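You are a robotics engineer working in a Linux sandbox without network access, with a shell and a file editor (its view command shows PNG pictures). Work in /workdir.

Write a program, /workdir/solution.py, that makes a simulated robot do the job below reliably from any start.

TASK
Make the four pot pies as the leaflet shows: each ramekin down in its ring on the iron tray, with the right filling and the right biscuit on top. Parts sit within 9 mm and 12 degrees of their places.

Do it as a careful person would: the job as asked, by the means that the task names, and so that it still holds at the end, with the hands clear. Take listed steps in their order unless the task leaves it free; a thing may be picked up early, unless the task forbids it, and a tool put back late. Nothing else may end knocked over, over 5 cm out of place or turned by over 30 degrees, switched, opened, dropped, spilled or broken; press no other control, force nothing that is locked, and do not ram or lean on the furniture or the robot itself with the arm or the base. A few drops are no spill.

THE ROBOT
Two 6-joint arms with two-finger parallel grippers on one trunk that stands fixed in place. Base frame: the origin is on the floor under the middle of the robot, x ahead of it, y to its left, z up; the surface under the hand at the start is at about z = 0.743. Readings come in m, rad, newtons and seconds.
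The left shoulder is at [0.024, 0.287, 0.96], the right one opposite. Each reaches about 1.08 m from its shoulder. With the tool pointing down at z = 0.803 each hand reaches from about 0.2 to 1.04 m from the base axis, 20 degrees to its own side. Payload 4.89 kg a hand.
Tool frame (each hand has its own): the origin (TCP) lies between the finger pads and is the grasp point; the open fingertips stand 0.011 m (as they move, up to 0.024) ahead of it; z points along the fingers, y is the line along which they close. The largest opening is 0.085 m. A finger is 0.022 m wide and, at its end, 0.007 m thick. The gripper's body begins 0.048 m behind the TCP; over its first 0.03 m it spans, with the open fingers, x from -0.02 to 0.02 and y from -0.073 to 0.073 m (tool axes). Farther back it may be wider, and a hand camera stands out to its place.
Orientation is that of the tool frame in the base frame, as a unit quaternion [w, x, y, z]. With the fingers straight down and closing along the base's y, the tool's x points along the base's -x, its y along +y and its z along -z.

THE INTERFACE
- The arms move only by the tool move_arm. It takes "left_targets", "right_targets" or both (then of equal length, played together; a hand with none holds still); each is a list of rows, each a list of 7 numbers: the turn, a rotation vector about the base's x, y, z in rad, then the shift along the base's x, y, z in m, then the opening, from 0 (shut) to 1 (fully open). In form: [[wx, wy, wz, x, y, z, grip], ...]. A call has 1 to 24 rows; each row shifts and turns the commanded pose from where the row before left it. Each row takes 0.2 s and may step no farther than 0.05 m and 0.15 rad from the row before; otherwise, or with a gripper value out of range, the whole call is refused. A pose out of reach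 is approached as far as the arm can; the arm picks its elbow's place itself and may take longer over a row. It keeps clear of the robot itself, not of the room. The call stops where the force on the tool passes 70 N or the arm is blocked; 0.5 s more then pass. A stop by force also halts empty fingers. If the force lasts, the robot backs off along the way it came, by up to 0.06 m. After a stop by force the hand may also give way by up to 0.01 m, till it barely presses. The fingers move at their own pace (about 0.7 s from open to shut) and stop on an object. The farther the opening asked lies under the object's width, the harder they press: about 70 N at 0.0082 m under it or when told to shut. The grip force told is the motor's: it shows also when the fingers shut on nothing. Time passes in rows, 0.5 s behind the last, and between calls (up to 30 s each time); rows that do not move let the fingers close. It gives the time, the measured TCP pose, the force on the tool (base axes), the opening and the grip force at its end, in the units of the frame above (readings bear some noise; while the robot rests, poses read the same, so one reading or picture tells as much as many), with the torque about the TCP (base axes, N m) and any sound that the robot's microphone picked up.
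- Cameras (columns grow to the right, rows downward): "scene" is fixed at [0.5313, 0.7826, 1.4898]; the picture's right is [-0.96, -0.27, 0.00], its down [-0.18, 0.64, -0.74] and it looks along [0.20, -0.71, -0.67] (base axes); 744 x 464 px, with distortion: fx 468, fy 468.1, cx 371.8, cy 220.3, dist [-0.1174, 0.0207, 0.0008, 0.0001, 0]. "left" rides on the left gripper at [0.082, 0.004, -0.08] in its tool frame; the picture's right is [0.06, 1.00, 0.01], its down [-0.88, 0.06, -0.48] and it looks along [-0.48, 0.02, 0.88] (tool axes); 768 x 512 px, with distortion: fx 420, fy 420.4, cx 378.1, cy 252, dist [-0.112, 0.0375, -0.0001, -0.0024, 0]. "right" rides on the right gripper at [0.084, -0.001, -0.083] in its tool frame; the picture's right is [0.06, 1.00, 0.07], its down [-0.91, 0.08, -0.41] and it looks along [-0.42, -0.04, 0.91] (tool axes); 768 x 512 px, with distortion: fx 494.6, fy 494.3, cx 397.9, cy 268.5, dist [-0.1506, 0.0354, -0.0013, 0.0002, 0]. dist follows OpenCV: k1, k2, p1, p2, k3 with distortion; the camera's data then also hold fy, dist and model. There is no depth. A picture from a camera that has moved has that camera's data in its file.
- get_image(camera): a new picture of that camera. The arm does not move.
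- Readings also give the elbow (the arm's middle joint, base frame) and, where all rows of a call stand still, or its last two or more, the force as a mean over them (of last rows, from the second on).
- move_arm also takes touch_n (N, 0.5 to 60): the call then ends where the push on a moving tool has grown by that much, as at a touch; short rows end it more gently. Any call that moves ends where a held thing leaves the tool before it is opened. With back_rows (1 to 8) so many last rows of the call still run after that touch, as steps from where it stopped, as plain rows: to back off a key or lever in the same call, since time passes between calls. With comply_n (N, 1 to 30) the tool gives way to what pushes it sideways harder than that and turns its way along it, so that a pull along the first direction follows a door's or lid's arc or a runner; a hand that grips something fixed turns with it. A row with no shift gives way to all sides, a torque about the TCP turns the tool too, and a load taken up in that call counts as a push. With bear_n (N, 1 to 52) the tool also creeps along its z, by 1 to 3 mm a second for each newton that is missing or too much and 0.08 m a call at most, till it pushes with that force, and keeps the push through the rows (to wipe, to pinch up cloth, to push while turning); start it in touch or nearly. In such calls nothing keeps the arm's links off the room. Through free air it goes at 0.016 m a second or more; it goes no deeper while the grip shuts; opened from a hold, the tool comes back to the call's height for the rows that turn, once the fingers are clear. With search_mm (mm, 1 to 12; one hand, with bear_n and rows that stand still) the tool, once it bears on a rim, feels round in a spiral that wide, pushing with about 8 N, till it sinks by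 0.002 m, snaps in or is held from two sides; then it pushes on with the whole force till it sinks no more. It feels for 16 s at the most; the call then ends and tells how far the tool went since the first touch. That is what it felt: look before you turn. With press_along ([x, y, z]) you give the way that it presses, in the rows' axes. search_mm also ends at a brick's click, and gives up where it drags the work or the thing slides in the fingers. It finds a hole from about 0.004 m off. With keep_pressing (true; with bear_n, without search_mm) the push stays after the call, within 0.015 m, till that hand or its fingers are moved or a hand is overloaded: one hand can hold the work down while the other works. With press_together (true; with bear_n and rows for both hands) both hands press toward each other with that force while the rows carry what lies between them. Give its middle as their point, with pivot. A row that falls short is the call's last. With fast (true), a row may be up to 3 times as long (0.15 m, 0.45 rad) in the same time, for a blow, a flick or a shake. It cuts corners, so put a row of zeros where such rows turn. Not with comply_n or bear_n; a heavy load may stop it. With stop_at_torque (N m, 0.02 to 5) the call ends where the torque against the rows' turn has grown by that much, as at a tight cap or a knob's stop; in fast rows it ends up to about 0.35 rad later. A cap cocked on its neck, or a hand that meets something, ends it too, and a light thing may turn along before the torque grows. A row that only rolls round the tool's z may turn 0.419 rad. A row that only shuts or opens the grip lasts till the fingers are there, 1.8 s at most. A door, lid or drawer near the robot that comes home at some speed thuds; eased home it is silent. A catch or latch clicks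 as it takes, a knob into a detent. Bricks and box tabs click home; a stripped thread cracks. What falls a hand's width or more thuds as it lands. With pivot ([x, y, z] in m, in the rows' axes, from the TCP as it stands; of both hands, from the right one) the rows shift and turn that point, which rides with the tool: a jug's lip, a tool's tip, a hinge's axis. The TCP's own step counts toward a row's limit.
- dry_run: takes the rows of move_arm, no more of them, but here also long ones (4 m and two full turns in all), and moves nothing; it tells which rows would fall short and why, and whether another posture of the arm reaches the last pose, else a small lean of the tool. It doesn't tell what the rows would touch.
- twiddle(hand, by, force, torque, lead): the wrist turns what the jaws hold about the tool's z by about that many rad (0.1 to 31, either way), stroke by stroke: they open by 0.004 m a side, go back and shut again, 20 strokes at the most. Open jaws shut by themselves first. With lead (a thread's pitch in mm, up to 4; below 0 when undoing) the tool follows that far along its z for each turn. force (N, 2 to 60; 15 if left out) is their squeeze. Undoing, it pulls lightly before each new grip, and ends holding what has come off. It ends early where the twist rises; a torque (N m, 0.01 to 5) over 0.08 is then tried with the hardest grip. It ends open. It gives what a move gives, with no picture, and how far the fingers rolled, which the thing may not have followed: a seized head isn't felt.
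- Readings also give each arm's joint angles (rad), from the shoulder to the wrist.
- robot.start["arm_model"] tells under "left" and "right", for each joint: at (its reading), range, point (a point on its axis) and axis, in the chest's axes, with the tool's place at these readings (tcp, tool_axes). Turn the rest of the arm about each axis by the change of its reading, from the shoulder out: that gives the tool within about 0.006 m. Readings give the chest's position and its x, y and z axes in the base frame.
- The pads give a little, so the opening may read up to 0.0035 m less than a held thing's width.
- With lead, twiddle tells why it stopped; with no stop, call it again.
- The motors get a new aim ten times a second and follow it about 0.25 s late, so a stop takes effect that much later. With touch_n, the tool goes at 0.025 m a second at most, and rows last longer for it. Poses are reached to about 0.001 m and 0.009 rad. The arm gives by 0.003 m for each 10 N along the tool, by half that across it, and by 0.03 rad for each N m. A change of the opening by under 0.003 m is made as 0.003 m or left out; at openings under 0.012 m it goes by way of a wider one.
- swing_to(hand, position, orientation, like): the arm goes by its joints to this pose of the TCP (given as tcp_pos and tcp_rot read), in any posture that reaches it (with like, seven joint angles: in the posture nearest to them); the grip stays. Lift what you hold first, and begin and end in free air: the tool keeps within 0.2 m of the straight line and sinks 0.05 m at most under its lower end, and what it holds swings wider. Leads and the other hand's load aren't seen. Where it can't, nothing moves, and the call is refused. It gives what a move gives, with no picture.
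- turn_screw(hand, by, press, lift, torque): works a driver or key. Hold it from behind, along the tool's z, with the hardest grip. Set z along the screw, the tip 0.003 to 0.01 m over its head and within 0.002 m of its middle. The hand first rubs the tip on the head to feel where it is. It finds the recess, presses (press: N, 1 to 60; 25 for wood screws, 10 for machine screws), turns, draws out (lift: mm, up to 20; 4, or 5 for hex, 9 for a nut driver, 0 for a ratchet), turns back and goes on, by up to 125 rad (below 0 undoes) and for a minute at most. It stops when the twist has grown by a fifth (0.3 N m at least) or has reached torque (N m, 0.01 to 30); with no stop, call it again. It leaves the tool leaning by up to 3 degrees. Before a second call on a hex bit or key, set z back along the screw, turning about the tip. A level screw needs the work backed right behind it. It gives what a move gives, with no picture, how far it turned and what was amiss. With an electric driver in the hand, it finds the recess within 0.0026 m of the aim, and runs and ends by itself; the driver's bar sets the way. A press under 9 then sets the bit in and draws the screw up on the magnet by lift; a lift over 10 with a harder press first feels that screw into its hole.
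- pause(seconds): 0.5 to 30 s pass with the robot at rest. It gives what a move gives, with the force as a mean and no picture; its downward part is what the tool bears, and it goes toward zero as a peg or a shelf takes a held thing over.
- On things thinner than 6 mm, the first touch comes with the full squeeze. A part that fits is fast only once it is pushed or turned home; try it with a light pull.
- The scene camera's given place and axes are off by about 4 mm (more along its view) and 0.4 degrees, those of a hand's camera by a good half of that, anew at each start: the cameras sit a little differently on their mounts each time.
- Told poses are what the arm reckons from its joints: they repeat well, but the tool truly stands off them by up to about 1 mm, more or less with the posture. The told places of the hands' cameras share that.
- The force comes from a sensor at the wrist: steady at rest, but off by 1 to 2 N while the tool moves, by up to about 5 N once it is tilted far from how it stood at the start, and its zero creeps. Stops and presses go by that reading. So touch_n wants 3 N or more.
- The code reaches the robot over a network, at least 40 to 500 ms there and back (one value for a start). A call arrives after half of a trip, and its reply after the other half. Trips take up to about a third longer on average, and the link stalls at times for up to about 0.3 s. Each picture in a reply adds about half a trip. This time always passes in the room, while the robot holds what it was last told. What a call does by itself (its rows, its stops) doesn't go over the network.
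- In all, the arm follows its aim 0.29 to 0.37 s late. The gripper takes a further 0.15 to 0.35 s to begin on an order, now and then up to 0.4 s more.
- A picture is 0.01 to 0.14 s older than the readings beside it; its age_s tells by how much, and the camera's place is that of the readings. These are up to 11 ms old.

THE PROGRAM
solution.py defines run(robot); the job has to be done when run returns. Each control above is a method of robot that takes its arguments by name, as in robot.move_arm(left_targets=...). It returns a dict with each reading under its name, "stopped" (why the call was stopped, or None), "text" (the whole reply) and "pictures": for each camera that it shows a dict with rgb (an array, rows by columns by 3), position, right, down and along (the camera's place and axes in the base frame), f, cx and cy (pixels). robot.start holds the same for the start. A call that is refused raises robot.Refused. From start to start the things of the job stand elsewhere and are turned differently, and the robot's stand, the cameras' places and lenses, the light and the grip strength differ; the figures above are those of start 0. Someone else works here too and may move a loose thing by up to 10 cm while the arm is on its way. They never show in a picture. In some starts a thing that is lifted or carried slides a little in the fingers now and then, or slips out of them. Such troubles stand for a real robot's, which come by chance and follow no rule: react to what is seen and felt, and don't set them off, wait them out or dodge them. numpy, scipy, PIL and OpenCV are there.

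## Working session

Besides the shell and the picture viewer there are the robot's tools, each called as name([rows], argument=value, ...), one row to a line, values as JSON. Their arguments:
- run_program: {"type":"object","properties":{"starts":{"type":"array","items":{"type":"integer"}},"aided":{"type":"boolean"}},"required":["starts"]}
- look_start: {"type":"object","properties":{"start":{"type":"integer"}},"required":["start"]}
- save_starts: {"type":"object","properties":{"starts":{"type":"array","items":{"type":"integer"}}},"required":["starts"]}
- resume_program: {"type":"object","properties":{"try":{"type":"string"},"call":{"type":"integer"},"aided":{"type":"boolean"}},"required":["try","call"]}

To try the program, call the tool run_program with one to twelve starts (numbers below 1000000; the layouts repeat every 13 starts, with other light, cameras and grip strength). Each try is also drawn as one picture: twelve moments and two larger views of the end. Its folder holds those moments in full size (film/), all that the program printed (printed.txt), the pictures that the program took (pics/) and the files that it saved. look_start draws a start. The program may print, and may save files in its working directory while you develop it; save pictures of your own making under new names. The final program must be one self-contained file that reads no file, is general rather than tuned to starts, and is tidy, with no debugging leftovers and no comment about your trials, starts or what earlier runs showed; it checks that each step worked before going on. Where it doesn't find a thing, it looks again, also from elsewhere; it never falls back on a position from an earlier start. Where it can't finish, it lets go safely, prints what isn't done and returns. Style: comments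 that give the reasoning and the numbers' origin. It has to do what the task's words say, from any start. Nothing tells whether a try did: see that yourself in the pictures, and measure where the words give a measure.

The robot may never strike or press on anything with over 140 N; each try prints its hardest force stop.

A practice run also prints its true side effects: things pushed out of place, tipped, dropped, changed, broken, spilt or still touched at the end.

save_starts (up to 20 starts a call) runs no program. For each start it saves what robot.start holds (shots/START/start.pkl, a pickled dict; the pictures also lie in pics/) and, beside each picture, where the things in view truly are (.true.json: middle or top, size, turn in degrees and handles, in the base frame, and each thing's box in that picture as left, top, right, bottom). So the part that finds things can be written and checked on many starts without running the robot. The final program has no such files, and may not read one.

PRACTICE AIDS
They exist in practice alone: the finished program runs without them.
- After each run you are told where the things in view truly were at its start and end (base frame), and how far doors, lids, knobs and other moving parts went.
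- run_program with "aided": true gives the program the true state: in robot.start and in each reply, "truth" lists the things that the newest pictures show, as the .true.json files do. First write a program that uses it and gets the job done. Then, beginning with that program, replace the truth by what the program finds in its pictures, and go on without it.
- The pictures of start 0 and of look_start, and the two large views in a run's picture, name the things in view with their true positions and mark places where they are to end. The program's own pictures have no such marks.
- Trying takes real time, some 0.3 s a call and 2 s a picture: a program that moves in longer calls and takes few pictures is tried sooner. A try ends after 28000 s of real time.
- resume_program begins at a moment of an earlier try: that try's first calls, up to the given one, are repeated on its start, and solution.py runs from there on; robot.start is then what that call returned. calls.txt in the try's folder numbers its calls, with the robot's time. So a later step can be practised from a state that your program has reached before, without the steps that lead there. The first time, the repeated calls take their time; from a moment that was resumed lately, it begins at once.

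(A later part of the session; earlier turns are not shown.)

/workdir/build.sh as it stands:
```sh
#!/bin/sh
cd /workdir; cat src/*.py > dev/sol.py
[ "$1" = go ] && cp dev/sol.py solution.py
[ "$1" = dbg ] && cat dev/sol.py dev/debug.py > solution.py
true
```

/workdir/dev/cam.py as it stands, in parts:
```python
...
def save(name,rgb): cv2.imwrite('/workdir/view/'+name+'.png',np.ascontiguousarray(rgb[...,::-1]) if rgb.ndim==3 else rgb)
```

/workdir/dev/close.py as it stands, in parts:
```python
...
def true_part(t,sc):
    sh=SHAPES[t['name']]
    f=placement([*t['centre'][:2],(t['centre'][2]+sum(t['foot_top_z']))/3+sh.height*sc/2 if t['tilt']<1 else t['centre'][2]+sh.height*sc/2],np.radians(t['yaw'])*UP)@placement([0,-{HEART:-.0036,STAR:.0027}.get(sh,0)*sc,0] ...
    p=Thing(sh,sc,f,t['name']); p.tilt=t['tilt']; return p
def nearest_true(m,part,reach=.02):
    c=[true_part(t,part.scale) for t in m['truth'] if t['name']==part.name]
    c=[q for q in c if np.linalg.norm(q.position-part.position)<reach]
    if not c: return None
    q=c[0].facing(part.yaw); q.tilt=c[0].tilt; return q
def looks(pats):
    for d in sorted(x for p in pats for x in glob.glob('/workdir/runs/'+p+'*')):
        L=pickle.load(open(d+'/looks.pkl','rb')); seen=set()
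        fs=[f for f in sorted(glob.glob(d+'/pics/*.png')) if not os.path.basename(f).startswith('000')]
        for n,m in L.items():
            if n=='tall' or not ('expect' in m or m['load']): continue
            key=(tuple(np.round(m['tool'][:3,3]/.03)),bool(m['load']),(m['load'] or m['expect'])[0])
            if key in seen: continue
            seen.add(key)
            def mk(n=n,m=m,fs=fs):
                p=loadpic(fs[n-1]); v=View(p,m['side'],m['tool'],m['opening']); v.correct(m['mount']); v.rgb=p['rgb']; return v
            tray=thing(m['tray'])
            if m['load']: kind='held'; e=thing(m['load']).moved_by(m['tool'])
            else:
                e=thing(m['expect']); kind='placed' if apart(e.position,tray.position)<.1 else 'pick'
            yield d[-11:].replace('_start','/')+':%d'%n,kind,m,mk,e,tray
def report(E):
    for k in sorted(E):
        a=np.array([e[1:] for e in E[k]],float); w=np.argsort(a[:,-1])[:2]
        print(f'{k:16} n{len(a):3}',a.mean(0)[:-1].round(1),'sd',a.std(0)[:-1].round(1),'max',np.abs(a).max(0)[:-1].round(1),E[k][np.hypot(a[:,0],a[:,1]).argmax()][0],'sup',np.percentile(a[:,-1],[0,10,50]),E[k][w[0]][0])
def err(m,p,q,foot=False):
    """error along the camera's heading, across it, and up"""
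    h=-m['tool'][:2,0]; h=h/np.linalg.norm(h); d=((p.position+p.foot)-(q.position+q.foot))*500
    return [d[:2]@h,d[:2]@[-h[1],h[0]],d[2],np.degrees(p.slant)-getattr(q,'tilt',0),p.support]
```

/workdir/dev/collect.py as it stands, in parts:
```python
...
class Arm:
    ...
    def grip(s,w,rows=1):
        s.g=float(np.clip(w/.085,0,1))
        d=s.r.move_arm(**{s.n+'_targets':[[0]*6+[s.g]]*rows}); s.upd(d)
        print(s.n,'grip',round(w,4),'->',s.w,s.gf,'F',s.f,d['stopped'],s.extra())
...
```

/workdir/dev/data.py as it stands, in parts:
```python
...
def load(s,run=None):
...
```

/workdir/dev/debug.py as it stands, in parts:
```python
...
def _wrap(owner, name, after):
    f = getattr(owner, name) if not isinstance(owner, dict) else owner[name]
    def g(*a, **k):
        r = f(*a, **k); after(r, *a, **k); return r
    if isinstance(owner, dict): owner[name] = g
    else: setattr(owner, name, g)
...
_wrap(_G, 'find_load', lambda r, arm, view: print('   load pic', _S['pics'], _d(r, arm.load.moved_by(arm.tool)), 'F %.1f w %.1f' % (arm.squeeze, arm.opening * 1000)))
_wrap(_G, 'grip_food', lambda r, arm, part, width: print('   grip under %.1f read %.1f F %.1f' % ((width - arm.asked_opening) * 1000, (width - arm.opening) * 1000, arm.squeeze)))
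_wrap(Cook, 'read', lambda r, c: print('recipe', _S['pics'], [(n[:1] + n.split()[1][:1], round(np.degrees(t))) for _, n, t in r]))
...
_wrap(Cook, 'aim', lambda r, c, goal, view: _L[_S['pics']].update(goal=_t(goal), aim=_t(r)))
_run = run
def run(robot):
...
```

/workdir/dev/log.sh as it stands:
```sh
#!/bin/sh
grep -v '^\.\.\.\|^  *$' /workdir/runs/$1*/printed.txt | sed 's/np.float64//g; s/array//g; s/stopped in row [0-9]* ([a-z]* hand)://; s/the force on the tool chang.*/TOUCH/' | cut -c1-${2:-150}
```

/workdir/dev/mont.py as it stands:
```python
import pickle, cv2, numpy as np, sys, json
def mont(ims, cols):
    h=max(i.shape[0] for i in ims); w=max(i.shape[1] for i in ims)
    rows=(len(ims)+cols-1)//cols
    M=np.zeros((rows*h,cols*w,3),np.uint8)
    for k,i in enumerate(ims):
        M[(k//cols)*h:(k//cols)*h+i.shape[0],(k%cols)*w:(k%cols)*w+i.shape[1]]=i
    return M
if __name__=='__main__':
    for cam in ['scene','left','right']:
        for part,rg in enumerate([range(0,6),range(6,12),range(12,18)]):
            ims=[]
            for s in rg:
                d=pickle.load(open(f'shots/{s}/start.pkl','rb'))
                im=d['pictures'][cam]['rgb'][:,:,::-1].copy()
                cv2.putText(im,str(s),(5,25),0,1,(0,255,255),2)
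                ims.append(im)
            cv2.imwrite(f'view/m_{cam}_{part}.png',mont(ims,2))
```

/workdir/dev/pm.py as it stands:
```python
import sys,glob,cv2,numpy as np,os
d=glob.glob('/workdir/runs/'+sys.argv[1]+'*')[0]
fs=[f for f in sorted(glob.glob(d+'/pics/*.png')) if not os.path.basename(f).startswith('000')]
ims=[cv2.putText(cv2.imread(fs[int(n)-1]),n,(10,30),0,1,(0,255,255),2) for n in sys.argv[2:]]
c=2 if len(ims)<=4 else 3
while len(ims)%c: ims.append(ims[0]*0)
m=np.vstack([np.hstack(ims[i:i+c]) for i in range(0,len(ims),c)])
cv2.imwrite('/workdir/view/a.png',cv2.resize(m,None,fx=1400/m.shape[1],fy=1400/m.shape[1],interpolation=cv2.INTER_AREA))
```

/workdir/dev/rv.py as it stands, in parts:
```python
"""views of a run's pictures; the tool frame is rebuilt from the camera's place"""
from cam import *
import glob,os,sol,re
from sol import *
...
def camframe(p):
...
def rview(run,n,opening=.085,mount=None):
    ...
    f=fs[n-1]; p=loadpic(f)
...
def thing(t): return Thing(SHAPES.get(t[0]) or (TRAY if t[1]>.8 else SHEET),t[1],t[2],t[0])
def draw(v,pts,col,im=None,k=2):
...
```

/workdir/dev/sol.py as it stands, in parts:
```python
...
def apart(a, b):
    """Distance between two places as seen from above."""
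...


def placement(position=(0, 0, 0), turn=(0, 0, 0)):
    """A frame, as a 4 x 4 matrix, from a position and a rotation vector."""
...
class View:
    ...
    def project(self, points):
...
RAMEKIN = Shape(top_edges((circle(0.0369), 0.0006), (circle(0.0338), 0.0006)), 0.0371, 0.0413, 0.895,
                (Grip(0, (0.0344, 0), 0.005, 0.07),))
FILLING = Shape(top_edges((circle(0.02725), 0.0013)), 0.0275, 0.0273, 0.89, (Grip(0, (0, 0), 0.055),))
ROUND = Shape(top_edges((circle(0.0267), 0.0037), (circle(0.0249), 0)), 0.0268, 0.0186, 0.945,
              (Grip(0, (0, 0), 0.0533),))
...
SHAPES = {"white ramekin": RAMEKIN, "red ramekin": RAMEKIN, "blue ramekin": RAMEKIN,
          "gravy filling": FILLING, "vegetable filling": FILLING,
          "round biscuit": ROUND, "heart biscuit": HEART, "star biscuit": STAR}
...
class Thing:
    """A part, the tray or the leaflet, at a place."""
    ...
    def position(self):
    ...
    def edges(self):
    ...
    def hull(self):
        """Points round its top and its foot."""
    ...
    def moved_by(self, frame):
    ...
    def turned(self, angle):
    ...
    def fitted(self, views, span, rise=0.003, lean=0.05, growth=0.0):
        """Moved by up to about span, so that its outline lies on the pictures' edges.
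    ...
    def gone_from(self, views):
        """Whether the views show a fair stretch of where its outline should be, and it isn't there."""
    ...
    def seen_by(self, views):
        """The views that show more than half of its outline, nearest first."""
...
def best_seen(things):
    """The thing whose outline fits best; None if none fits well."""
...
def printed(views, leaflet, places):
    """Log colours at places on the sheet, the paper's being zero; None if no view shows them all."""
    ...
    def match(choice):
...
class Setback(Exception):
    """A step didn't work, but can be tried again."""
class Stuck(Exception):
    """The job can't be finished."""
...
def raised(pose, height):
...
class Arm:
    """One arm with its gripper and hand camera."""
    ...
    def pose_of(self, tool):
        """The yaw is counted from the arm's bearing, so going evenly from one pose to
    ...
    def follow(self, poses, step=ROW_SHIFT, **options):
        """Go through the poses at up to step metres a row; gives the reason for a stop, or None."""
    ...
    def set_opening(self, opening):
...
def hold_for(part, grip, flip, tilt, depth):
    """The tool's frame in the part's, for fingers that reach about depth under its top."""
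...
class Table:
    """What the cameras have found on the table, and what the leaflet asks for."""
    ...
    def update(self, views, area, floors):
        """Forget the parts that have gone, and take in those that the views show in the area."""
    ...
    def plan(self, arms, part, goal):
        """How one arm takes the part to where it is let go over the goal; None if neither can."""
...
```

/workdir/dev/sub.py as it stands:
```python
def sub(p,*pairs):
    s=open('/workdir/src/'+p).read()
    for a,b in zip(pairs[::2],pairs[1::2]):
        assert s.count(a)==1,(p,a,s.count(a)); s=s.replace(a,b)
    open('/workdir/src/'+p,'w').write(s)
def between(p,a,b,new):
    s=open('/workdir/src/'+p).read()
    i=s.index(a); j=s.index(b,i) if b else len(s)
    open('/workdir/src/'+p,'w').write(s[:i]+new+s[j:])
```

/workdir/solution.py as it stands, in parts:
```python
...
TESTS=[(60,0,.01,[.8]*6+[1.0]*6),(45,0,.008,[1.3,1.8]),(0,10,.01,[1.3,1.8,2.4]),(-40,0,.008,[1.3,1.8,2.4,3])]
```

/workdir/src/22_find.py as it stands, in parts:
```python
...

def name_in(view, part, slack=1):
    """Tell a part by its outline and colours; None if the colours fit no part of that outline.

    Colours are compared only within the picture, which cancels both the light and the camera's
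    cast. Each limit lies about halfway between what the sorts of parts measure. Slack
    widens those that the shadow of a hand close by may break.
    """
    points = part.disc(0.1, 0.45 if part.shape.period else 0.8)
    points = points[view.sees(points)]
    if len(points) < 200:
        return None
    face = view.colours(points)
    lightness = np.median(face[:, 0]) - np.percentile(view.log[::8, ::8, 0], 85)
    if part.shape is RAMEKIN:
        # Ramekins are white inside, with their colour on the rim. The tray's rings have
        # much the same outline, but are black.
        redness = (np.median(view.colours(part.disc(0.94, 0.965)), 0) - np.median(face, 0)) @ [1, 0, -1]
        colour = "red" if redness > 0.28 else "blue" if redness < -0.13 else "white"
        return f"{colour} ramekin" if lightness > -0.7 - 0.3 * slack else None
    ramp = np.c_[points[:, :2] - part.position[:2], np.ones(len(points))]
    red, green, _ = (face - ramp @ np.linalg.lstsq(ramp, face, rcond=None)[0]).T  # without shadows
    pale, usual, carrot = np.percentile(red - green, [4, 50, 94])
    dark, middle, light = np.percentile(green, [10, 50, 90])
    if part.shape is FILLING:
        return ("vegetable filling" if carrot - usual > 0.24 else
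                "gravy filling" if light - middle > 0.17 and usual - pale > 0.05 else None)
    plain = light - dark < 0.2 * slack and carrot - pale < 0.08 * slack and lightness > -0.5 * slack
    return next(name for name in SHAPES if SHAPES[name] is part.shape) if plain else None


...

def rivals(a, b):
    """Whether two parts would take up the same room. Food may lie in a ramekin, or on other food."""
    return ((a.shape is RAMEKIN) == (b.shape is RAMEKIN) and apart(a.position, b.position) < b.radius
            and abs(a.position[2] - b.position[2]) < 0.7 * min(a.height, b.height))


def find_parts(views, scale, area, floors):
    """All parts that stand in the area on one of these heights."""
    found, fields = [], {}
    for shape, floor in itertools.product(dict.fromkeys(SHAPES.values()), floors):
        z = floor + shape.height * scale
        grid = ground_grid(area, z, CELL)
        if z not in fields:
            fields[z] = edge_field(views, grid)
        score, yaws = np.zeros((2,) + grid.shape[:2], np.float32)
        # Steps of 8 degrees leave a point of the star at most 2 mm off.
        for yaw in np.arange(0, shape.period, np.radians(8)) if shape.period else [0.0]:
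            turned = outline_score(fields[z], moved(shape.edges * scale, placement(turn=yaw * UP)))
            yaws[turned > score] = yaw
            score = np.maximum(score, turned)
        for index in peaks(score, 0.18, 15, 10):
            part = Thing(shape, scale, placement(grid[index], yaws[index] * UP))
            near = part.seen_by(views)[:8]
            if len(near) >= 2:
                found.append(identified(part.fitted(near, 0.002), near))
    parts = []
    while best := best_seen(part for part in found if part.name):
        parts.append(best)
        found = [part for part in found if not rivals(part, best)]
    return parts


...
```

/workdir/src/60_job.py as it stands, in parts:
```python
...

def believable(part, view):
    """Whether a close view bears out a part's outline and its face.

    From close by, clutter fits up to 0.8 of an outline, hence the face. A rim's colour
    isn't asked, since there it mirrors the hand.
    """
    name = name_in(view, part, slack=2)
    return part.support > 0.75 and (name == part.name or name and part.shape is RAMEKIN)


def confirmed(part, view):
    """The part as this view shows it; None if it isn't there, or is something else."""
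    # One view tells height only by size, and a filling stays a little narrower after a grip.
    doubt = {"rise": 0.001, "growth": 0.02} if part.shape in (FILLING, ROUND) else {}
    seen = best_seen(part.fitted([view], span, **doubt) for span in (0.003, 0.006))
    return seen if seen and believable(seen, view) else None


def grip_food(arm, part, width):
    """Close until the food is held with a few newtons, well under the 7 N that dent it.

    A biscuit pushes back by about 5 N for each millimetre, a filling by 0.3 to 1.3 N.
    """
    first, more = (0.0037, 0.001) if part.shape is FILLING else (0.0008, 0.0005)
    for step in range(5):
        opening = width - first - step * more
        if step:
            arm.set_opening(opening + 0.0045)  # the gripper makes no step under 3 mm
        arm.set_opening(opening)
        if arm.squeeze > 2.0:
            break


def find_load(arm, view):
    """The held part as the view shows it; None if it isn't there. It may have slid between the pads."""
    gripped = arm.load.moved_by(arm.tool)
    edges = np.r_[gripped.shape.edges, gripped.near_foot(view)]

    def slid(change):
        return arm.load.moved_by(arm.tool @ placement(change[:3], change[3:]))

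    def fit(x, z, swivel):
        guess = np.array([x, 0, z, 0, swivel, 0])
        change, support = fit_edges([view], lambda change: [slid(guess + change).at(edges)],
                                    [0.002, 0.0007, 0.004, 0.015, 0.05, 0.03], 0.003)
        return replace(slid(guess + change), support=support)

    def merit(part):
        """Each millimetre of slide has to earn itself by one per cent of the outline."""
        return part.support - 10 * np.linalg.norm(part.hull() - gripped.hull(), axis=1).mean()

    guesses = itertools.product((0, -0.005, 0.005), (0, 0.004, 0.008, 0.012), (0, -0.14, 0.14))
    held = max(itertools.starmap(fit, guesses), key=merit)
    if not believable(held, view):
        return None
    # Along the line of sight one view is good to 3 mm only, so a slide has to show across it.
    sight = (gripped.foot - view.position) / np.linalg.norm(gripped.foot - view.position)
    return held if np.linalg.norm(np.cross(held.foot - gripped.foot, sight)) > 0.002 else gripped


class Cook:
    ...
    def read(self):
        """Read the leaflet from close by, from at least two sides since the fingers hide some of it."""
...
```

```bash
cd /workdir && cat > dev/x2.py <<'EOF'

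def run(robot):
    arm=Arm(robot,'right'); sc=1.056; arm.asked_opening=arm.opening; w=.0533*sc
    for (x,y,z),tests in zip([(.868,-.074,.7762),(.789,-.177,.7762)],TESTS):
      for want,tilt,depth,seq in tests:
        part=Thing(ROUND,sc,placement([x,y,z]))
        c=[arm.pose_of(part.turned(a).frame@hold_for(part,ROUND.grips[0],0,np.radians(tilt),depth/1000)) for a in np.arange(0,6.28,np.radians(1))]
        p=min(c,key=lambda p:abs(p[3]-np.radians(want)))
        arm.asked_opening=w+.016
        arm.follow([raised(arm.pose,.04),raised(p,.04)]); arm.follow([p],.01)
        out=[]
        for under in seq:
            arm.set_opening(w-under/1000); broke=arm.squeeze<1 and w-arm.opening>0
            out.append('u%.1f '%under+('BROKE' if broke else 'F%.0f'%arm.squeeze))
            arm.set_opening(w+.016)
            if broke: break
        print(want,tilt,depth,' '.join(out))
        if broke: break
    arm.follow([raised(arm.pose,.1)]); print(' '*3000)
EOF
(cat dev/sol.py dev/x2.py; echo "S=[1.3,1.8,2.3];TESTS=[[(60,0,8,S),(60,10,8,S),(30,20,8,S),(-120,-20,8,S),(0,0,6,S),(60,0,9,S),(60,0,13,S),(60,0,10,S)],[(45,0,13,S),(45,10,13,S),(20,0,12,S),(45,10,8,S),(0,0,10,S),(20,0,10,S),(45,0,10,S)]]") > solution.py
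```

```text
(no output)
```

resume_program(try="011_start32", call=540)

```text
start 32: the program ran to its end; ended at 1352 s after 71 calls; force stops 0; side effects: pie top2 broken; picture: runs/016_start32/film.png
truly, at the start (base frame, m): iron pie tray middle [0.73, 0.147, 0.76], turned -151.0 degrees; white ramekin middle [0.78, 0.554, 0.77], turned -71.0 degrees; white ramekin middle [0.667, 0.407, 0.77], turned -71.0 degrees; red ramekin middle [0.626, 0.522, 0.77], turned -2.0 degrees; blue ramekin middle [0.89, 0.417, 0.77], turned -42.0 degrees; gravy filling middle [0.877, -0.161, 0.771], turned -102.0 degrees; vegetable filling middle [0.791, -0.305, 0.771], turned -88.0 degrees; vegetable filling middle [0.78, -0.091, 0.771], turned 103.0 degrees; gravy filling middle [0.662, -0.129, 0.771], turned -15.0 degrees; round biscuit middle [0.789, -0.177, 0.766], turned 44.0 degrees; round biscuit middle [0.869, -0.074, 0.766], turned -159.0 degrees; heart biscuit middle [0.668, -0.208, 0.766], turned 149.0 degrees; star biscuit middle [0.713, -0.408, 0.758], turned 32.0 degrees; pastry board middle [0.794, -0.199, 0.752], turned -76.0 degrees
truly, at the end (base frame, m): iron pie tray middle [0.73, 0.147, 0.76], turned -151.0 degrees; white ramekin middle [0.707, 0.074, 0.775], turned -73.0 degrees; white ramekin middle [0.805, 0.129, 0.775], turned -73.0 degrees; red ramekin middle [0.755, 0.22, 0.775], turned 0.0 degrees; blue ramekin middle [0.656, 0.165, 0.775], turned -43.0 degrees; gravy filling middle [0.656, 0.163, 0.773], turned -104.0 degrees; vegetable filling middle [0.756, 0.219, 0.773], turned -89.0 degrees; vegetable filling middle [0.706, 0.072, 0.773], turned 118.0 degrees; gravy filling middle [0.806, 0.129, 0.773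], turned -16.0 degrees; round biscuit middle [0.789, -0.177, 0.766], turned 44.0 degrees; round biscuit middle [1.866, 10.382, -59.982], turned -158.0 degrees; heart biscuit middle [0.668, -0.208, 0.766], turned 149.0 degrees; pastry board middle [0.794, -0.199, 0.752], turned -76.0 degrees; tumbler middle [1.041, -0.178, 0.794], turned -56.0 degrees; pot pie leaflet middle [1.083, 0.15, 0.88], turned -80.0 degrees
```

```bash
cd /workdir && dev/log.sh 016 400
```

```text
60 0 8 u1.3 F5 u1.8 F9 u2.3 F10
60 10 8 u1.3 F6 u1.8 BROKE
45 0 13 u1.3 F7 u1.8 F11 u2.3 F11
45 10 13 u1.3 F6 u1.8 F14 u2.3 F11
20 0 12 u1.3 F6 u1.8 F7 u2.3 F10
45 10 8 u1.3 F7 u1.8 F11 u2.3 F11
0 0 10 u1.3 F4 u1.8 F7 u2.3 F10
20 0 10 u1.3 F2 u1.8 F11 u2.3 F11
45 0 10 u1.3 F8 u1.8 F11 u2.3 F11
```

```bash
cd /workdir/dev
python - <<'EOF'
from sub import *
sub('22_find.py','def name_in(view, part, slack=1):','def name_in(view, part, shaded=False):',
'''    cast. Each limit lies about halfway between what the sorts of parts measure. Slack
    widens those that the shadow of a hand close by may break.
''','''    cast. Each limit lies about halfway between what the sorts of parts measure. In the
    shade of a hand close by, a biscuit is even only in hue.
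''','if lightness > -0.7 - 0.3 * slack else None','if lightness > (-1.3 if shaded else -1.0) else None',
'plain = light - dark < 0.2 * slack and carrot - pale < 0.08 * slack and lightness > -0.5 * slack',
'plain = carrot - pale < 0.14 if shaded else carrot - pale < 0.08 and light - dark < 0.2 and lightness > -0.5')
between('60_job.py','def believable','def confirmed','''def believable(part, view):
    """Whether a close view bears out a part's outline and, for food, its face.

    From close by, clutter often fits 0.7 of an outline, and a ramekin's floor that of a filling.
    """
    return part.support > 0.75 and (part.shape is RAMEKIN or name_in(view, part, shaded=True) == part.name)


''')
between('60_job.py','def grip_food','def find_load','''def grip(arm, part, width):
    """Close the fingers on the part; tells whether they feel it.

    Food is held with about 2 to 5 N, under the 7 N that dent it. A filling pushes back by 0.3 to
    1.3 N for each millimetre. A biscuit does by 5 N, and may crack if the jaws aim 2 mm into it.
    """
    if part.shape is RAMEKIN:
        arm.set_opening(0)
        return arm.opening > 0.002
    first, more, enough = (0.0037, 0.0009, 2.0) if part.shape is FILLING else (0.0003, 0.0003, 1.5)
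    for step in range(6):
        opening = width - first - step * more
        if step:
            arm.set_opening(opening + 0.0045)  # the gripper makes no step under 3 mm
        arm.set_opening(opening)
        if arm.squeeze > enough:
            break
    return arm.squeeze > 0.7


''')
sub('60_job.py','''        if part.shape is RAMEKIN:
            arm.set_opening(0)
        else:
            grip_food(arm, part, plan.width)
''','''        if not grip(arm, part, plan.width):
            raise Setback(f"the fingers missed the {part.name}")
''')
s=open('debug.py').read()
s=s.replace("_wrap(_G, 'grip_food', lambda r, arm, part, width: print(","_wrap(_G, 'grip', lambda r, arm, part, width: part.shape is RAMEKIN or print(")
s=s.replace("_run = run","""def _rec(r, c):
    _S['rec'] = _S.get('rec', 0) + 1
    if _S['rec'] > 4: raise Stuck('DEBUG CAP')
_wrap(Cook, 'recover', _rec)
MAX_SURVEYS = 2
_run = run""")
open('debug.py','w').write(s)
EOF
cd .. && ./build.sh && cd dev && (python t_load.py 009 010 > /tmp/a.txt & python t_load.py 011 >/tmp/b.txt; wait; cat /tmp/a.txt /tmp/b.txt | cut -c1-120)
cat > t_conf.py <<'EOF'
from close import *
import sys
E={}
for tag,kind,m,mk,e,tray in looks(sys.argv[1:]):
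    if kind=='held': continue
    q=nearest_true(m,e); v=mk(); nm=e.name.split()[-1] if 'ramekin' in e.name else e.name.split()[0]
    h=confirmed(e,v)
    if q and h: E.setdefault(kind+' '+nm,[]).append([tag]+err(m,h,q))
    elif q: print('MISSED',tag,e.name)
    elif h: print('FALSE',tag,e.name,h.support)
report(E)
EOF
python t_conf.py 009 010 011
```

```text
  slide 010/26:38 red ramekin [-0.6 -0.2 -6.5] 1 tooltilt 0 [-0.6  0.1  0.3 -0.4]
  slide 010/28:65 star biscuit [-0.8  0.2  0.1] 12 tooltilt 0 [  0.8  -0.2  -0.1 -12. ]
  slide 010/29:47 vegetable filling [-1.5 -0.7 -2.5] 3 tooltilt 19 [ 0.1  0.5 -0.8 -1.4]
gravy            n 13 [-0.4  0.2  0.1  0.3] sd [0.5 0.7 0.5 0.5] max [1.3 1.3 0.9 1.7] 010/28:53 sup [0. 0. 0.] 009/14:4
heart            n  5 [ 0.3 -0.3 -0.1  0.3] sd [0.4 0.2 0.2 0.3] max [0.9 0.6 0.6 0.6] 010/38:67 sup [0. 0. 0.] 010/26:6
ramekin          n 32 [ 0.  -0.1 -0.1  0.2] sd [0.7 0.7 0.7 0.4] max [1.5 2.2 2.  0.9] 010/27:41 sup [0. 0. 0.] 009/14:3
round            n 11 [-0.1  0.2 -0.1 -0.1] sd [0.4 0.5 0.6 0.4] max [0.9 0.9 1.9 0.7] 010/28:56 sup [0. 0. 0.] 009/14:1
star             n  5 [ 0.1 -0.5  0.1 -2.3] sd [0.7 0.4 0.4 4.9] max [ 0.9  0.9  0.8 12. ] 010/38:70 sup [0. 0. 0.] 010/
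vegetable        n 14 [-0.2 -0.2  0.3  0.1] sd [0.5 0.5 0.8 0.7] max [1.1 1.2 1.9 1.5] 009/22:120 sup [0. 0. 0.] 009/14:
  slide 011/31:289 blue ramekin [-1.  -0.8  1. ] 5 tooltilt 30 [ 1.   0.8 -1.  -4.4]
MISSED 011/33:65 white ramekin [-0.11  0.28  0.    0.    0.    0.    0.  ]
MISSED 011/33:92 white ramekin None
MISSED 011/33:224 white ramekin None
MISSED 011/34:263 white ramekin None
MISSED 011/34:370 white ramekin None
MISSED 011/34:371 white ramekin None
gravy            n  4 [-0.3  0.4 -0.3  0.4] sd [0.7 0.1 0.1 0. ] max [1.3 0.6 0.5 0.4] 011/32:176 sup [0. 0. 0.] 011/32:
ramekin          n 29 [ 0.1  0.2 -0.3 -0.2] sd [0.7 0.6 0.8 1. ] max [1.2 1.2 2.3 4.4] 011/31:288 sup [0. 0. 0.] 011/31:
round            n  2 [-0.  -0.4 -0.4  0.2] sd [0.1 0.1 0.1 0. ] max [0.1 0.5 0.6 0.2] 011/32:179 sup [0. 0. 0.] 011/32:
vegetable        n  4 [ 1.1 -0.1 -1.1  0.1] sd [0.4 0.1 0.1 0.3] max [1.6 0.3 1.2 0.5] 011/32:167 sup [0. 0. 0.] 011/32:
MISSED 011/33:53 white ramekin
MISSED 011/33:91 white ramekin
MISSED 011/33:223 white ramekin
MISSED 011/34:364 white ramekin
pick gravy       n 15 [-0.1 -0.1  0.2  1.7] sd [0.5 0.5 0.4 1.1] max [1.1 1.1 0.8 3.6] 010/28:43 sup [0.86 0.91 0.97] 009/14:154
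pick heart       n  5 [-0.6 -0.1  0.   0.4] sd [0.5 0.7 0.5 0.3] max [1.1 1.2 0.6 0.9] 010/28:61 sup [0.99 0.99 1.  ] 010/28:61
pick ramekin     n 52 [ 0.3 -0.1 -0.6  0.4] sd [0.7 0.7 0.5 0.5] max [3.  3.7 2.8 3.7] 011/34:273 sup [0.83 0.94 0.98] 009/15:31
pick round       n 12 [ 0.8 -0.2 -0.6  1. ] sd [0.7 0.4 0.2 1.4] max [1.9 0.8 1.  5.4] 010/28:55 sup [0.89 0.89 0.94] 010/38:63
pick star        n  5 [-0.2  0.2 -1.   0.2] sd [0.2 0.3 0.2 0.5] max [0.5 0.6 1.2 0.9] 010/38:69 sup [0.9  0.92 0.97] 010/28:64
pick vegetable   n 16 [ 0.6 -0.2 -0.7  0.7] sd [0.5 0.5 0.4 0.6] max [1.5 1.  1.4 3. ] 009/22:116 sup [0.9  0.96 0.98] 009/14:157
placed gravy     n 14 [0.1 0.  0.  3. ] sd [0.6 0.6 0.6 1.7] max [1.2 1.3 1.2 7.4] 009/14:156 sup [0.83 0.84 0.9 ] 011/32:165
placed heart     n  5 [-1.   0.1  0.7  0.4] sd [0.5 0.7 0.5 0.2] max [1.7 0.9 1.5 0.7] 010/26:63 sup [0.99 0.99 0.99] 010/28:63
placed ramekin   n 40 [ 0.1 -0.3 -0.2  0.3] sd [0.4 0.4 0.4 0.2] max [0.9 1.4 1.2 0.7] 009/14:39 sup [0.93 0.94 0.99] 009/14:33
placed round     n 10 [ 0.  -0.   0.4  2.2] sd [0.6 0.4 0.5 2. ] max [1.1 0.7 1.1 7.2] 010/29:57 sup [0.82 0.83 0.9 ] 010/28:60
placed star      n  5 [-0.7  0.2  0.1  0.5] sd [0.2 0.6 0.4 0.3] max [1.1 0.9 0.6 1. ] 010/29:66 sup [0.97 0.97 0.97] 010/26:71
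placed vegetable n 15 [ 0.1 -0.2  0.1  3. ] sd [0.7 0.5 0.6 1.7] max [1.8 1.1 1.2 6.5] 010/38:53 sup [0.83 0.86 0.9 ] 010/28:48
```

```bash
cd /workdir/dev && python t_ov.py 011/33:53 011/33:91 011/33:223 011/34:364 011/33:65 011/33:92 011/34:263 011/34:371 011/34:273; ./log.sh 011_start33 150 | grep -A1 -E 'conf (53|91|223|64) '; ./log.sh 011_start34 150 | grep -A1 -E 'conf (364|273|369|262) '
```

```text
   conf 53 [0.2 0.2 0.4] yaw 0.0 sl 0.5 sup 0.98 
   load pic 55 None F 70.1 w 5.6
--
   conf 64 [0.1 0.2 0.8] yaw 0.0 sl 0.5 sup 0.97 
   load pic 66 None F 70.4 w 5.6
--
   conf 91 [0.3 0.1 0.5] yaw -0.0 sl 0.5 sup 0.96 
   load pic 93 None F 69.9 w 5.6
--
   conf 223 [0.2 0.3 0.5] yaw 0.0 sl 0.5 sup 0.93 
   load pic 225 None F 70.3 w 5.9
   conf 262 [0.5 0.5 0.6] yaw 0.0 sl 0.5 sup 0.93 
   load pic 264 None F 27.2 w 5.7
--
   conf 273 [ 0.5  0.6 -0.3] yaw 0.0 sl 0.5 sup 0.95 
   load pic 275 None F 27.3 w 5.7
--
   conf 364 [-0.7 -2.2  7.2] yaw 0.0 sl 3.6 sup 0.85 
Looking again, because the white ramekin doesn't sit in its place yet.
--
   conf 369 [ 1.  -0.1  0.8] yaw 0.0 sl 0.6 sup 0.98 
   load pic 371 None F 27.3 w 5.7Traceback (most recent call last):
  File "/workdir/dev/t_ov.py", line 13, in <module>
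    ims.append(cv2.putText(cv2.resize(im,(480,480),interpolation=cv2.INTER_AREA),tag+' t%d'%getattr(q,'tilt',-1),(5,20),0,.6,(255,255,0),2))
                           ~~~~~~~~~~^^^^^^^^^^^^^^^^^^^^^^^^^^^^^^^^^^^^^^^^^^^
cv2.error: OpenCV(4.12.0) /io/opencv/modules/imgproc/src/resize.cpp:4208: error: (-215:Assertion failed) !ssize.empty() in function 'resize'
```

View /workdir/view/a.png

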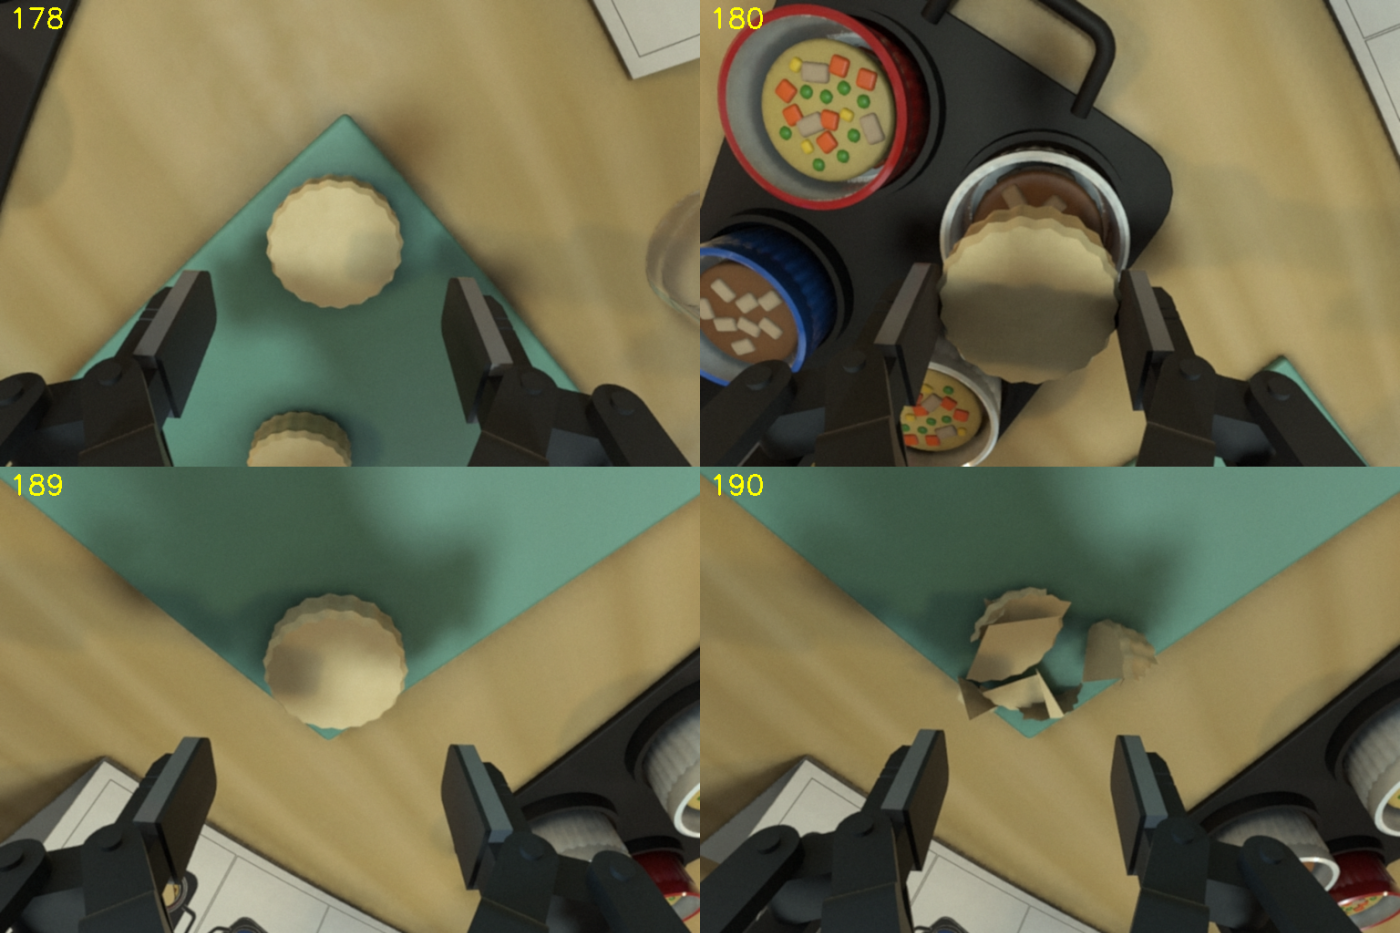

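```bash
cd /workdir/dev && for s in 31 32 33 34; do ls ../runs/011_start$s/pics/*.png | wc -l; done; ls ../runs/011_start33/pics/*.png | sed -n '4,6p;50,54p;$p' | xargs -n1 basename | tr '\n' ' '; ./log.sh 011_start34 150 | grep -B5 -A12 -E 'conf 364 '; ./log.sh 011_start31 150 | grep -B2 -A3 'load pic 289'; grep -h -c 'left the tool' ../runs/011*/printed.txt; python - <<'EOF'
from close import *
for d in sorted(glob.glob('/workdir/runs/011*')):
    L=pickle.load(open(d+'/looks.pkl','rb')); k=0
    for n,m in L.items():
        if n=='tall' or not m['load']: continue
        e=thing(m['load']).moved_by(m['tool']); q=nearest_true(m,e,.03); k+=1
        if not q: print(d[-2:],n,'gone',m['opening'])
        elif np.linalg.norm(q.position-e.position)>.0027 or q.tilt>2: print(d[-2:],n,e.name,np.array(err(m,q,e)[:3]).round(1),q.tilt)
    print(d[-2:],k)
EOF
```

```text
293
314
423
426
004_left.png 006_left.png 009_left.png 1036_left.png 1038_left.png 1040_left.png 1042_left.png 1044_left.png 999_left.png around 360 [846.2  -4.1] 12 [('vegetable filling', ([ 795.6, -173.1,  765.9]), 1), ('round biscuit', ([ 874.2, -171.6,  757.1]), 0)]
t 2608 call 976 plan white ramekin [700.6 266.  772.4] ('left', (0.03), ([60., -4.,  0.]), ([60.2]))
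   conf 361 [0.4 0.9 0.2] yaw 0.0 sl 0.6 sup 0.95 
   load pic 363 [0. 0. 0.] yaw 0.0 sl 0.1 sup 0.95 F 28.1 w 5.7
   follow [ 0.2 -0.1 17. ] [ 0.1 -0.1 -0.2] [-0.7  0.1 -1.7]  TOUCH
   conf 364 [-0.7 -2.2  7.2] yaw 0.0 sl 3.6 sup 0.85 
Looking again, because the white ramekin doesn't sit in its place yet.
around 368 [846.9  -2.5] 13 [('vegetable filling', ([ 795.6, -173.1,  765.9]), 1), ('round biscuit', ([ 874.2, -171.6,  757.1]), 0), ('round biscuit',
t 2684 call 1005 plan white ramekin [827.4 362.5 772. ] ('left', (0.03), ([-0., -4.,  0.]), ([0.2]))
   conf 369 [ 1.  -0.1  0.8] yaw 0.0 sl 0.6 sup 0.98 
   load pic 371 None F 27.3 w 5.7
Looking again, because the white ramekin isn't in the fingers as it was gripped.
   follow [ 0.8 -0.  13.6] [-0.2 -0.1  0. ] [-0.9  0.4 -2. ]  TOUCH
around 375 [828.2 396.7] 13 [('blue ramekin', ([832.8, 217.4, 771.9]), 0), ('red ramekin', ([670.1, 388.3, 772.5]), 0), ('white ramekin', ([829.1, 362
around 379 [776.7 -13.2] 13 [('vegetable filling', ([ 795.6, -173.1,  765.9]), 1), ('round biscuit', ([ 874.2, -171.6,  757.1]), 0), ('round biscuit',
t 2788 call 1041 plan white ramekin [829.1 362.9 772.5] ('left', (0.03), ([-0., -4.,  0.]), ([0.2]))
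   conf 380 [0.6 0.  0.5] yaw -0.0 sl 0.6 sup 0.98 
   load pic 382 None F 27.5 w 5.1
t 2131 call 815 plan blue ramekin [898.7 505.  771.7] ('left', (0.59), ([-60.,   4., -30.]), ([-115.6]))
   conf 287 [-0.1  0.2  0.2] yaw 0.0 sl 0.3 sup 1.00 
   load pic 289 [0. 0. 0.] yaw 0.0 sl 0.6 sup 1.00 F 74.7 w 6.5
   follow [ 0.2 -0.3 13.4] [-0.1  0.   0. ] [ 2.  -1.  -0.1]  TOUCH
   conf 290 [-1.3  0.7 -0.6] yaw 0.0 sl 0.6 sup 1.00 
t 2163 call 829 plan round biscuit [822.3  27.4 750.9] None
0
0
0
0
31 66 white ramekin [ 0.  -0.2 -5.7] 1
31 69 gone 0.0
31 70 gone 0.0
31 169 white ramekin [-0.8 -0.4 -6.2] 1
31 289 blue ramekin [-1.  -0.8  1. ] 5
31 53
32 137 white ramekin [-0.5  0.3 -4.9] 0
32 190 gone 0.0531
32 191 gone 0.0531
32 40
33 70
34 363 white ramekin [ 0.7  0.2 -3.9] 1
34 72
```

```bash
cd /workdir/dev && sed -i "s#sorted(glob.glob(d+'/pics/\*.png'))#sorted(glob.glob(d+'/pics/*.png'),key=lambda f:int(os.path.basename(f).split('_')[0]))#" close.py rv.py pm.py && (python t_load.py 011 | grep -v ' sd ' & python t_conf.py 011 | grep -v 'gravy\|veget\|round'; wait); python - <<'EOF'
from close import *
from mont import mont
ims=[]
for n in (364,365,366,367,368):
    v=rview('011_start34',n); m=v.m
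    q=[true_part(t,m['tray'][1]) for t in m['truth'] if t['name']=='white ramekin' and t['centre'][1]<.1][0]; print(q.position,q.tilt)
    im=draw(v,q.edges()[::2,0],(255,0,255))
    f=[thing(p) for p in pickle.load(open('/workdir/runs/011_start34/looks.pkl','rb'))[369]['parts'] if p[0]=='round biscuit'][-1]
    draw(v,f.edges()[::2,0],(0,255,255),im)
    if n==364: draw(v,thing(m['seen']).edges()[:,0],(255,255,0),im)
    c=(v.project((q.position+q.foot)/2)*2).astype(int); r=int(np.ptp(v.project(q.hull()),axis=0).max()*1.25)
    im=np.pad(im,((r,r),(r,r),(0,0)))[c[1]:c[1]+2*r,c[0]:c[0]+2*r]
    ims.append(cv2.resize(im,(440,440),interpolation=cv2.INTER_AREA))
print(f.position)
save('a',mont(ims,3))
EOF
```

```text
pick ramekin     n 21 [ 0.3  0.1 -0.7  0.4] sd [0.5 0.3 0.4 0.2] max [1.1 0.6 1.3 0.7] 011/33:91 sup [0.93 0.94 0.97] 011/32:31
placed ramekin   n  9 [-0.2  0.2  0.4  0.7] sd [1.3 1.1 2.2 1. ] max [3.7 3.4 6.4 3.6] 011/34:364 sup [0.85 0.96 0.99] 011/34:364
  slide 011/31:289 blue ramekin [-1.  -0.8  1. ] 5 tooltilt 30 [ 1.   0.8 -1.  -4.4]
[ 0.88 -0.02  0.78] 0
[ 0.88 -0.02  0.78] 0
[ 0.88 -0.02  0.78] 0
[ 0.88 -0.02  0.78] 0
[ 0.88 -0.02  0.78] 0
[ 0.88 -0.02  0.75]
```

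View /workdir/view/a.png

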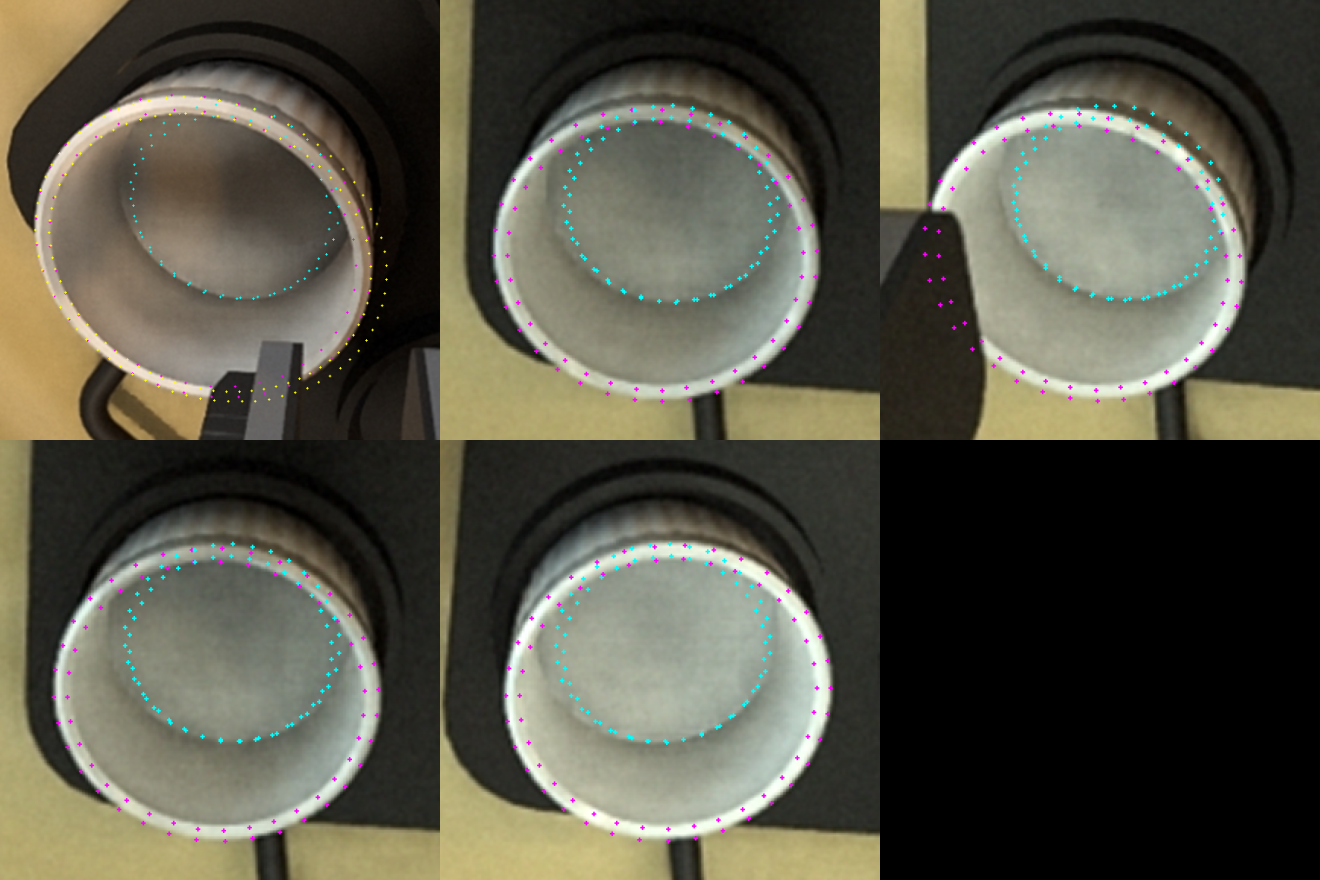

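```bash
cd /workdir/dev && python - <<'EOF'
from sub import *
between('22_find.py','def rivals','def find_parts','''def rivals(a, b):
    """Whether two parts would take up the same room. Food may lie on other food, or high in a ramekin."""
    low, high = sorted((a, b), key=lambda part: part.position[2])
    rise = high.position[2] - low.position[2]
    if (a.shape is RAMEKIN) == (b.shape is RAMEKIN):
        clash = rise < 0.7 * high.height
    else:
        clash = high.shape is RAMEKIN and rise > 0.015  # a filling's top is 9 mm under the rim
    return clash and apart(a.position, b.position) < max(a.radius, b.radius)


''')
sub('60_job.py','''    seen = best_seen(part.fitted([view], span, **doubt) for span in (0.003, 0.006))
''','''    # Several first guesses, since a rim has two edges only 3 mm apart.
    shifts = itertools.product((0, -0.003, 0.003), (0, -0.003, 0.003), [0])
    seen = best_seen(part.moved_by(placement(shift)).fitted([view], 0.003, **doubt) for shift in shifts)
''')
EOF
cd .. && ./build.sh && cd dev && cat > t_around.py <<'EOF'
from close import *
import sys,time
for d in sorted(x for p in sys.argv[2:] for x in glob.glob('/workdir/runs/'+p+'*')):
    run=os.path.basename(d); seen=set()
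    for l in open(d+'/printed.txt'):
        g=re.match(r'around (\d+) \[ *([-\d.]+) +([-\d.]+) *\]',l)
        if not g: continue
        n=int(g[1]); place=np.array([float(g[2]),float(g[3])])/1000
        m=pickle.load(open(d+'/looks.pkl','rb'))[n]
        tray=thing(m['tray']); key=(tuple(np.round(place/.1)),sum(apart(t['centre'],tray.position)<.1 for t in m['truth']))
        if key in seen: continue
        seen.add(key)
        V=[rview(run,k) for k in range(n-3,n+1)]
        T=Table(); T.tray=tray; T.leaflet=m['leaflet'] and thing(m['leaflet']); T.parts=[thing(p) for p in m['parts']] if sys.argv[1]=='keep' else []
        old=list(T.parts); t0=time.time()
        T.update(V,[place-.16,place+.16],T.z+np.array([0,.008,.018,.028,.038,.048]))
        tr={tuple(t['centre']):true_part(t,tray.scale) for v in V for t in v.m['truth'] if t['name'] in SHAPES}.values()
        same=lambda p,q:p.name==q.name and np.linalg.norm(p.position-q.position)<.006
        out=['TRAYGONE'] if tray.gone_from(tray.seen_by(V)) else []
        out+=['miss %s(%d)'%(q.name,len(q.seen_by(V))) for q in tr if np.abs(q.position[:2]-place).max()<.13 and not any(same(p,q) for p in T.parts) and not any(apart(o.position,q.position)<.01 and o is not q and o.shape is not RAMEKIN and (q.shape is RAMEKIN or o.position[2]>q.position[2]) for o in tr)]
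        out+=['EXTRA %s %s %.2f'%(p.name,(p.position*1000).round(),p.support) for p in T.parts if p not in old and not any(same(p,q) for q in tr)]
        out+=['FORGOT '+p.name for p in old if p not in T.parts and any(same(p,q) for q in tr)]
        print(run[:3],run[9:],n,len(T.parts),len(tray.seen_by(V)),*out,end=' | ')
    print()
EOF
(python t_around.py fresh 009 010 011 > /tmp/a.txt & python t_around.py keep 009 010 011 > /tmp/b.txt; wait; cat /tmp/a.txt; echo; tr '|' '\n' < /tmp/b.txt | grep '[a-zA-Z]');  python t_conf.py 009 010 011 | cut -c1-120
```

```text
009 14 48 6 1 | 009 14 168 5 1 EXTRA blue ramekin [702.  26. 785.] 1.00 EXTRA blue ramekin [814.  31. 786.] 1.00 EXTRA gravy filling [704.  21. 782.] 0.75 | 
009 15 35 2 4 | 
009 22 36 2 3 | 009 22 124 5 3 | 
010 26 68 1 0 | 010 26 75 8 4 EXTRA blue ramekin [914. -26. 789.] 0.99 EXTRA blue ramekin [874.  71. 789.] 0.99 | 
010 27 48 7 4 EXTRA blue ramekin [811.  31. 786.] 0.97 | 
010 28 70 8 4 EXTRA blue ramekin [887. -83. 779.] 0.99 EXTRA blue ramekin [780. -91. 780.] 0.95 | 
010 29 70 8 4 EXTRA blue ramekin [870. 159. 782.] 0.98 EXTRA blue ramekin [886.  57. 782.] 0.98 | 
010 30 70 8 4 EXTRA blue ramekin [775.  43. 788.] 0.98 EXTRA blue ramekin [771. 147. 788.] 0.98 | 
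010 38 41 4 0 | 010 38 75 8 4 EXTRA blue ramekin [785. -73. 789.] 0.99 EXTRA blue ramekin [900. -75. 789.] 0.99 | 
011 31 37 3 1 EXTRA round biscuit [753. 442. 766.] 0.78 | 011 31 41 0 4 | 011 31 48 2 1 | 011 31 74 3 0 | 011 31 78 3 4 | 011 31 85 2 0 | 011 31 176 1 0 | 011 31 187 3 4 | 
011 32 37 2 4 | 011 32 41 1 4 | 011 32 64 2 3 | 011 32 149 1 0 | 011 32 153 2 4 EXTRA blue ramekin [885. 416. 797.] 0.71 | 011 32 184 3 3 EXTRA blue ramekin [707.  73. 797.] 1.00 | 011 32 188 6 4 EXTRA blue ramekin [805. 129. 797.] 0.97 EXTRA blue ramekin [708.  73. 796.] 0.97 EXTRA white ramekin [755. 219. 797.] 0.97 | 
011 33 37 2 2 | 011 33 41 0 4 | 011 33 97 1 1 | 
011 34 37 3 1 EXTRA blue ramekin [824. 219. 783.] 0.73 | 011 34 41 0 4 | 011 34 338 0 4 | 011 34 368 1 4 | 011 34 375 1 0 | 

 010 26 75 9 4 FORGOT vegetable filling FORGOT gravy filling FORGOT gravy filling 
010 28 70 8 4 FORGOT gravy filling FORGOT vegetable filling FORGOT vegetable filling FORGOT gravy filling 
010 29 70 8 4 FORGOT vegetable filling FORGOT vegetable filling FORGOT gravy filling FORGOT gravy filling 
010 30 70 9 4 FORGOT gravy filling FORGOT gravy filling FORGOT vegetable filling 
 010 38 75 9 4 FORGOT vegetable filling FORGOT vegetable filling FORGOT gravy filling 
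011 31 37 13 1 EXTRA round biscuit [753. 442. 766.] 0.78 
pick gravy       n 15 [ 0.  -0.1  0.2  1.6] sd [0.5 0.4 0.4 0.9] max [1.1 1.1 0.8 3.5] 010/28:43 sup [0.96 0.97 0.99] 01
pick heart       n  5 [-0.6 -0.1  0.   0.4] sd [0.5 0.7 0.5 0.3] max [1.1 1.2 0.6 0.9] 010/28:61 sup [0.99 0.99 1.  ] 01
pick ramekin     n 55 [ 0.3 -0.  -0.6  0.3] sd [0.5 0.4 0.5 0.2] max [1.2 1.1 1.4 0.7] 010/30:34 sup [0.83 0.94 0.98] 00
pick round       n 12 [ 0.8 -0.2 -0.7  1. ] sd [0.7 0.4 0.2 1.3] max [1.9 0.8 1.  5.3] 010/28:55 sup [0.89 0.89 0.94] 01
pick star        n  5 [-0.2  0.2 -1.   0.2] sd [0.2 0.3 0.2 0.5] max [0.5 0.6 1.2 0.9] 010/38:69 sup [0.9  0.92 0.97] 01
pick vegetable   n 16 [ 0.7 -0.2 -0.7  0.9] sd [0.4 0.5 0.4 0.8] max [1.5 1.  1.4 3. ] 009/22:116 sup [0.96 0.96 0.99] 0
placed gravy     n 14 [0.4 0.  0.  2.7] sd [1.3 0.6 0.6 2. ] max [3.7 1.2 1.2 8.7] 010/28:54 sup [0.83 0.86 0.92] 011/32
placed heart     n  5 [-1.   0.1  0.7  0.4] sd [0.5 0.7 0.5 0.2] max [1.7 0.9 1.5 0.7] 010/26:63 sup [0.99 0.99 0.99] 01
placed ramekin   n 41 [ 0.1 -0.3 -0.2  0.4] sd [0.5 0.4 0.4 0.4] max [1.2 1.4 1.2 2.4] 009/14:39 sup [0.86 0.94 0.99] 00
placed round     n 10 [0.4 0.  0.3 1.5] sd [0.7 0.4 0.5 1.6] max [1.5 0.7 1.1 6. ] 010/28:57 sup [0.84 0.88 0.94] 010/29
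placed star      n  5 [-0.7  0.2  0.1  0.5] sd [0.2 0.6 0.4 0.3] max [1.1 0.9 0.6 1. ] 010/29:66 sup [0.97 0.97 0.97] 01
placed vegetable n 15 [ 0.5 -0.1  0.1  2. ] sd [0.8 0.7 0.6 1.1] max [2.  1.4 1.1 4.8] 010/28:51 sup [0.86 0.88 0.94] 01
```

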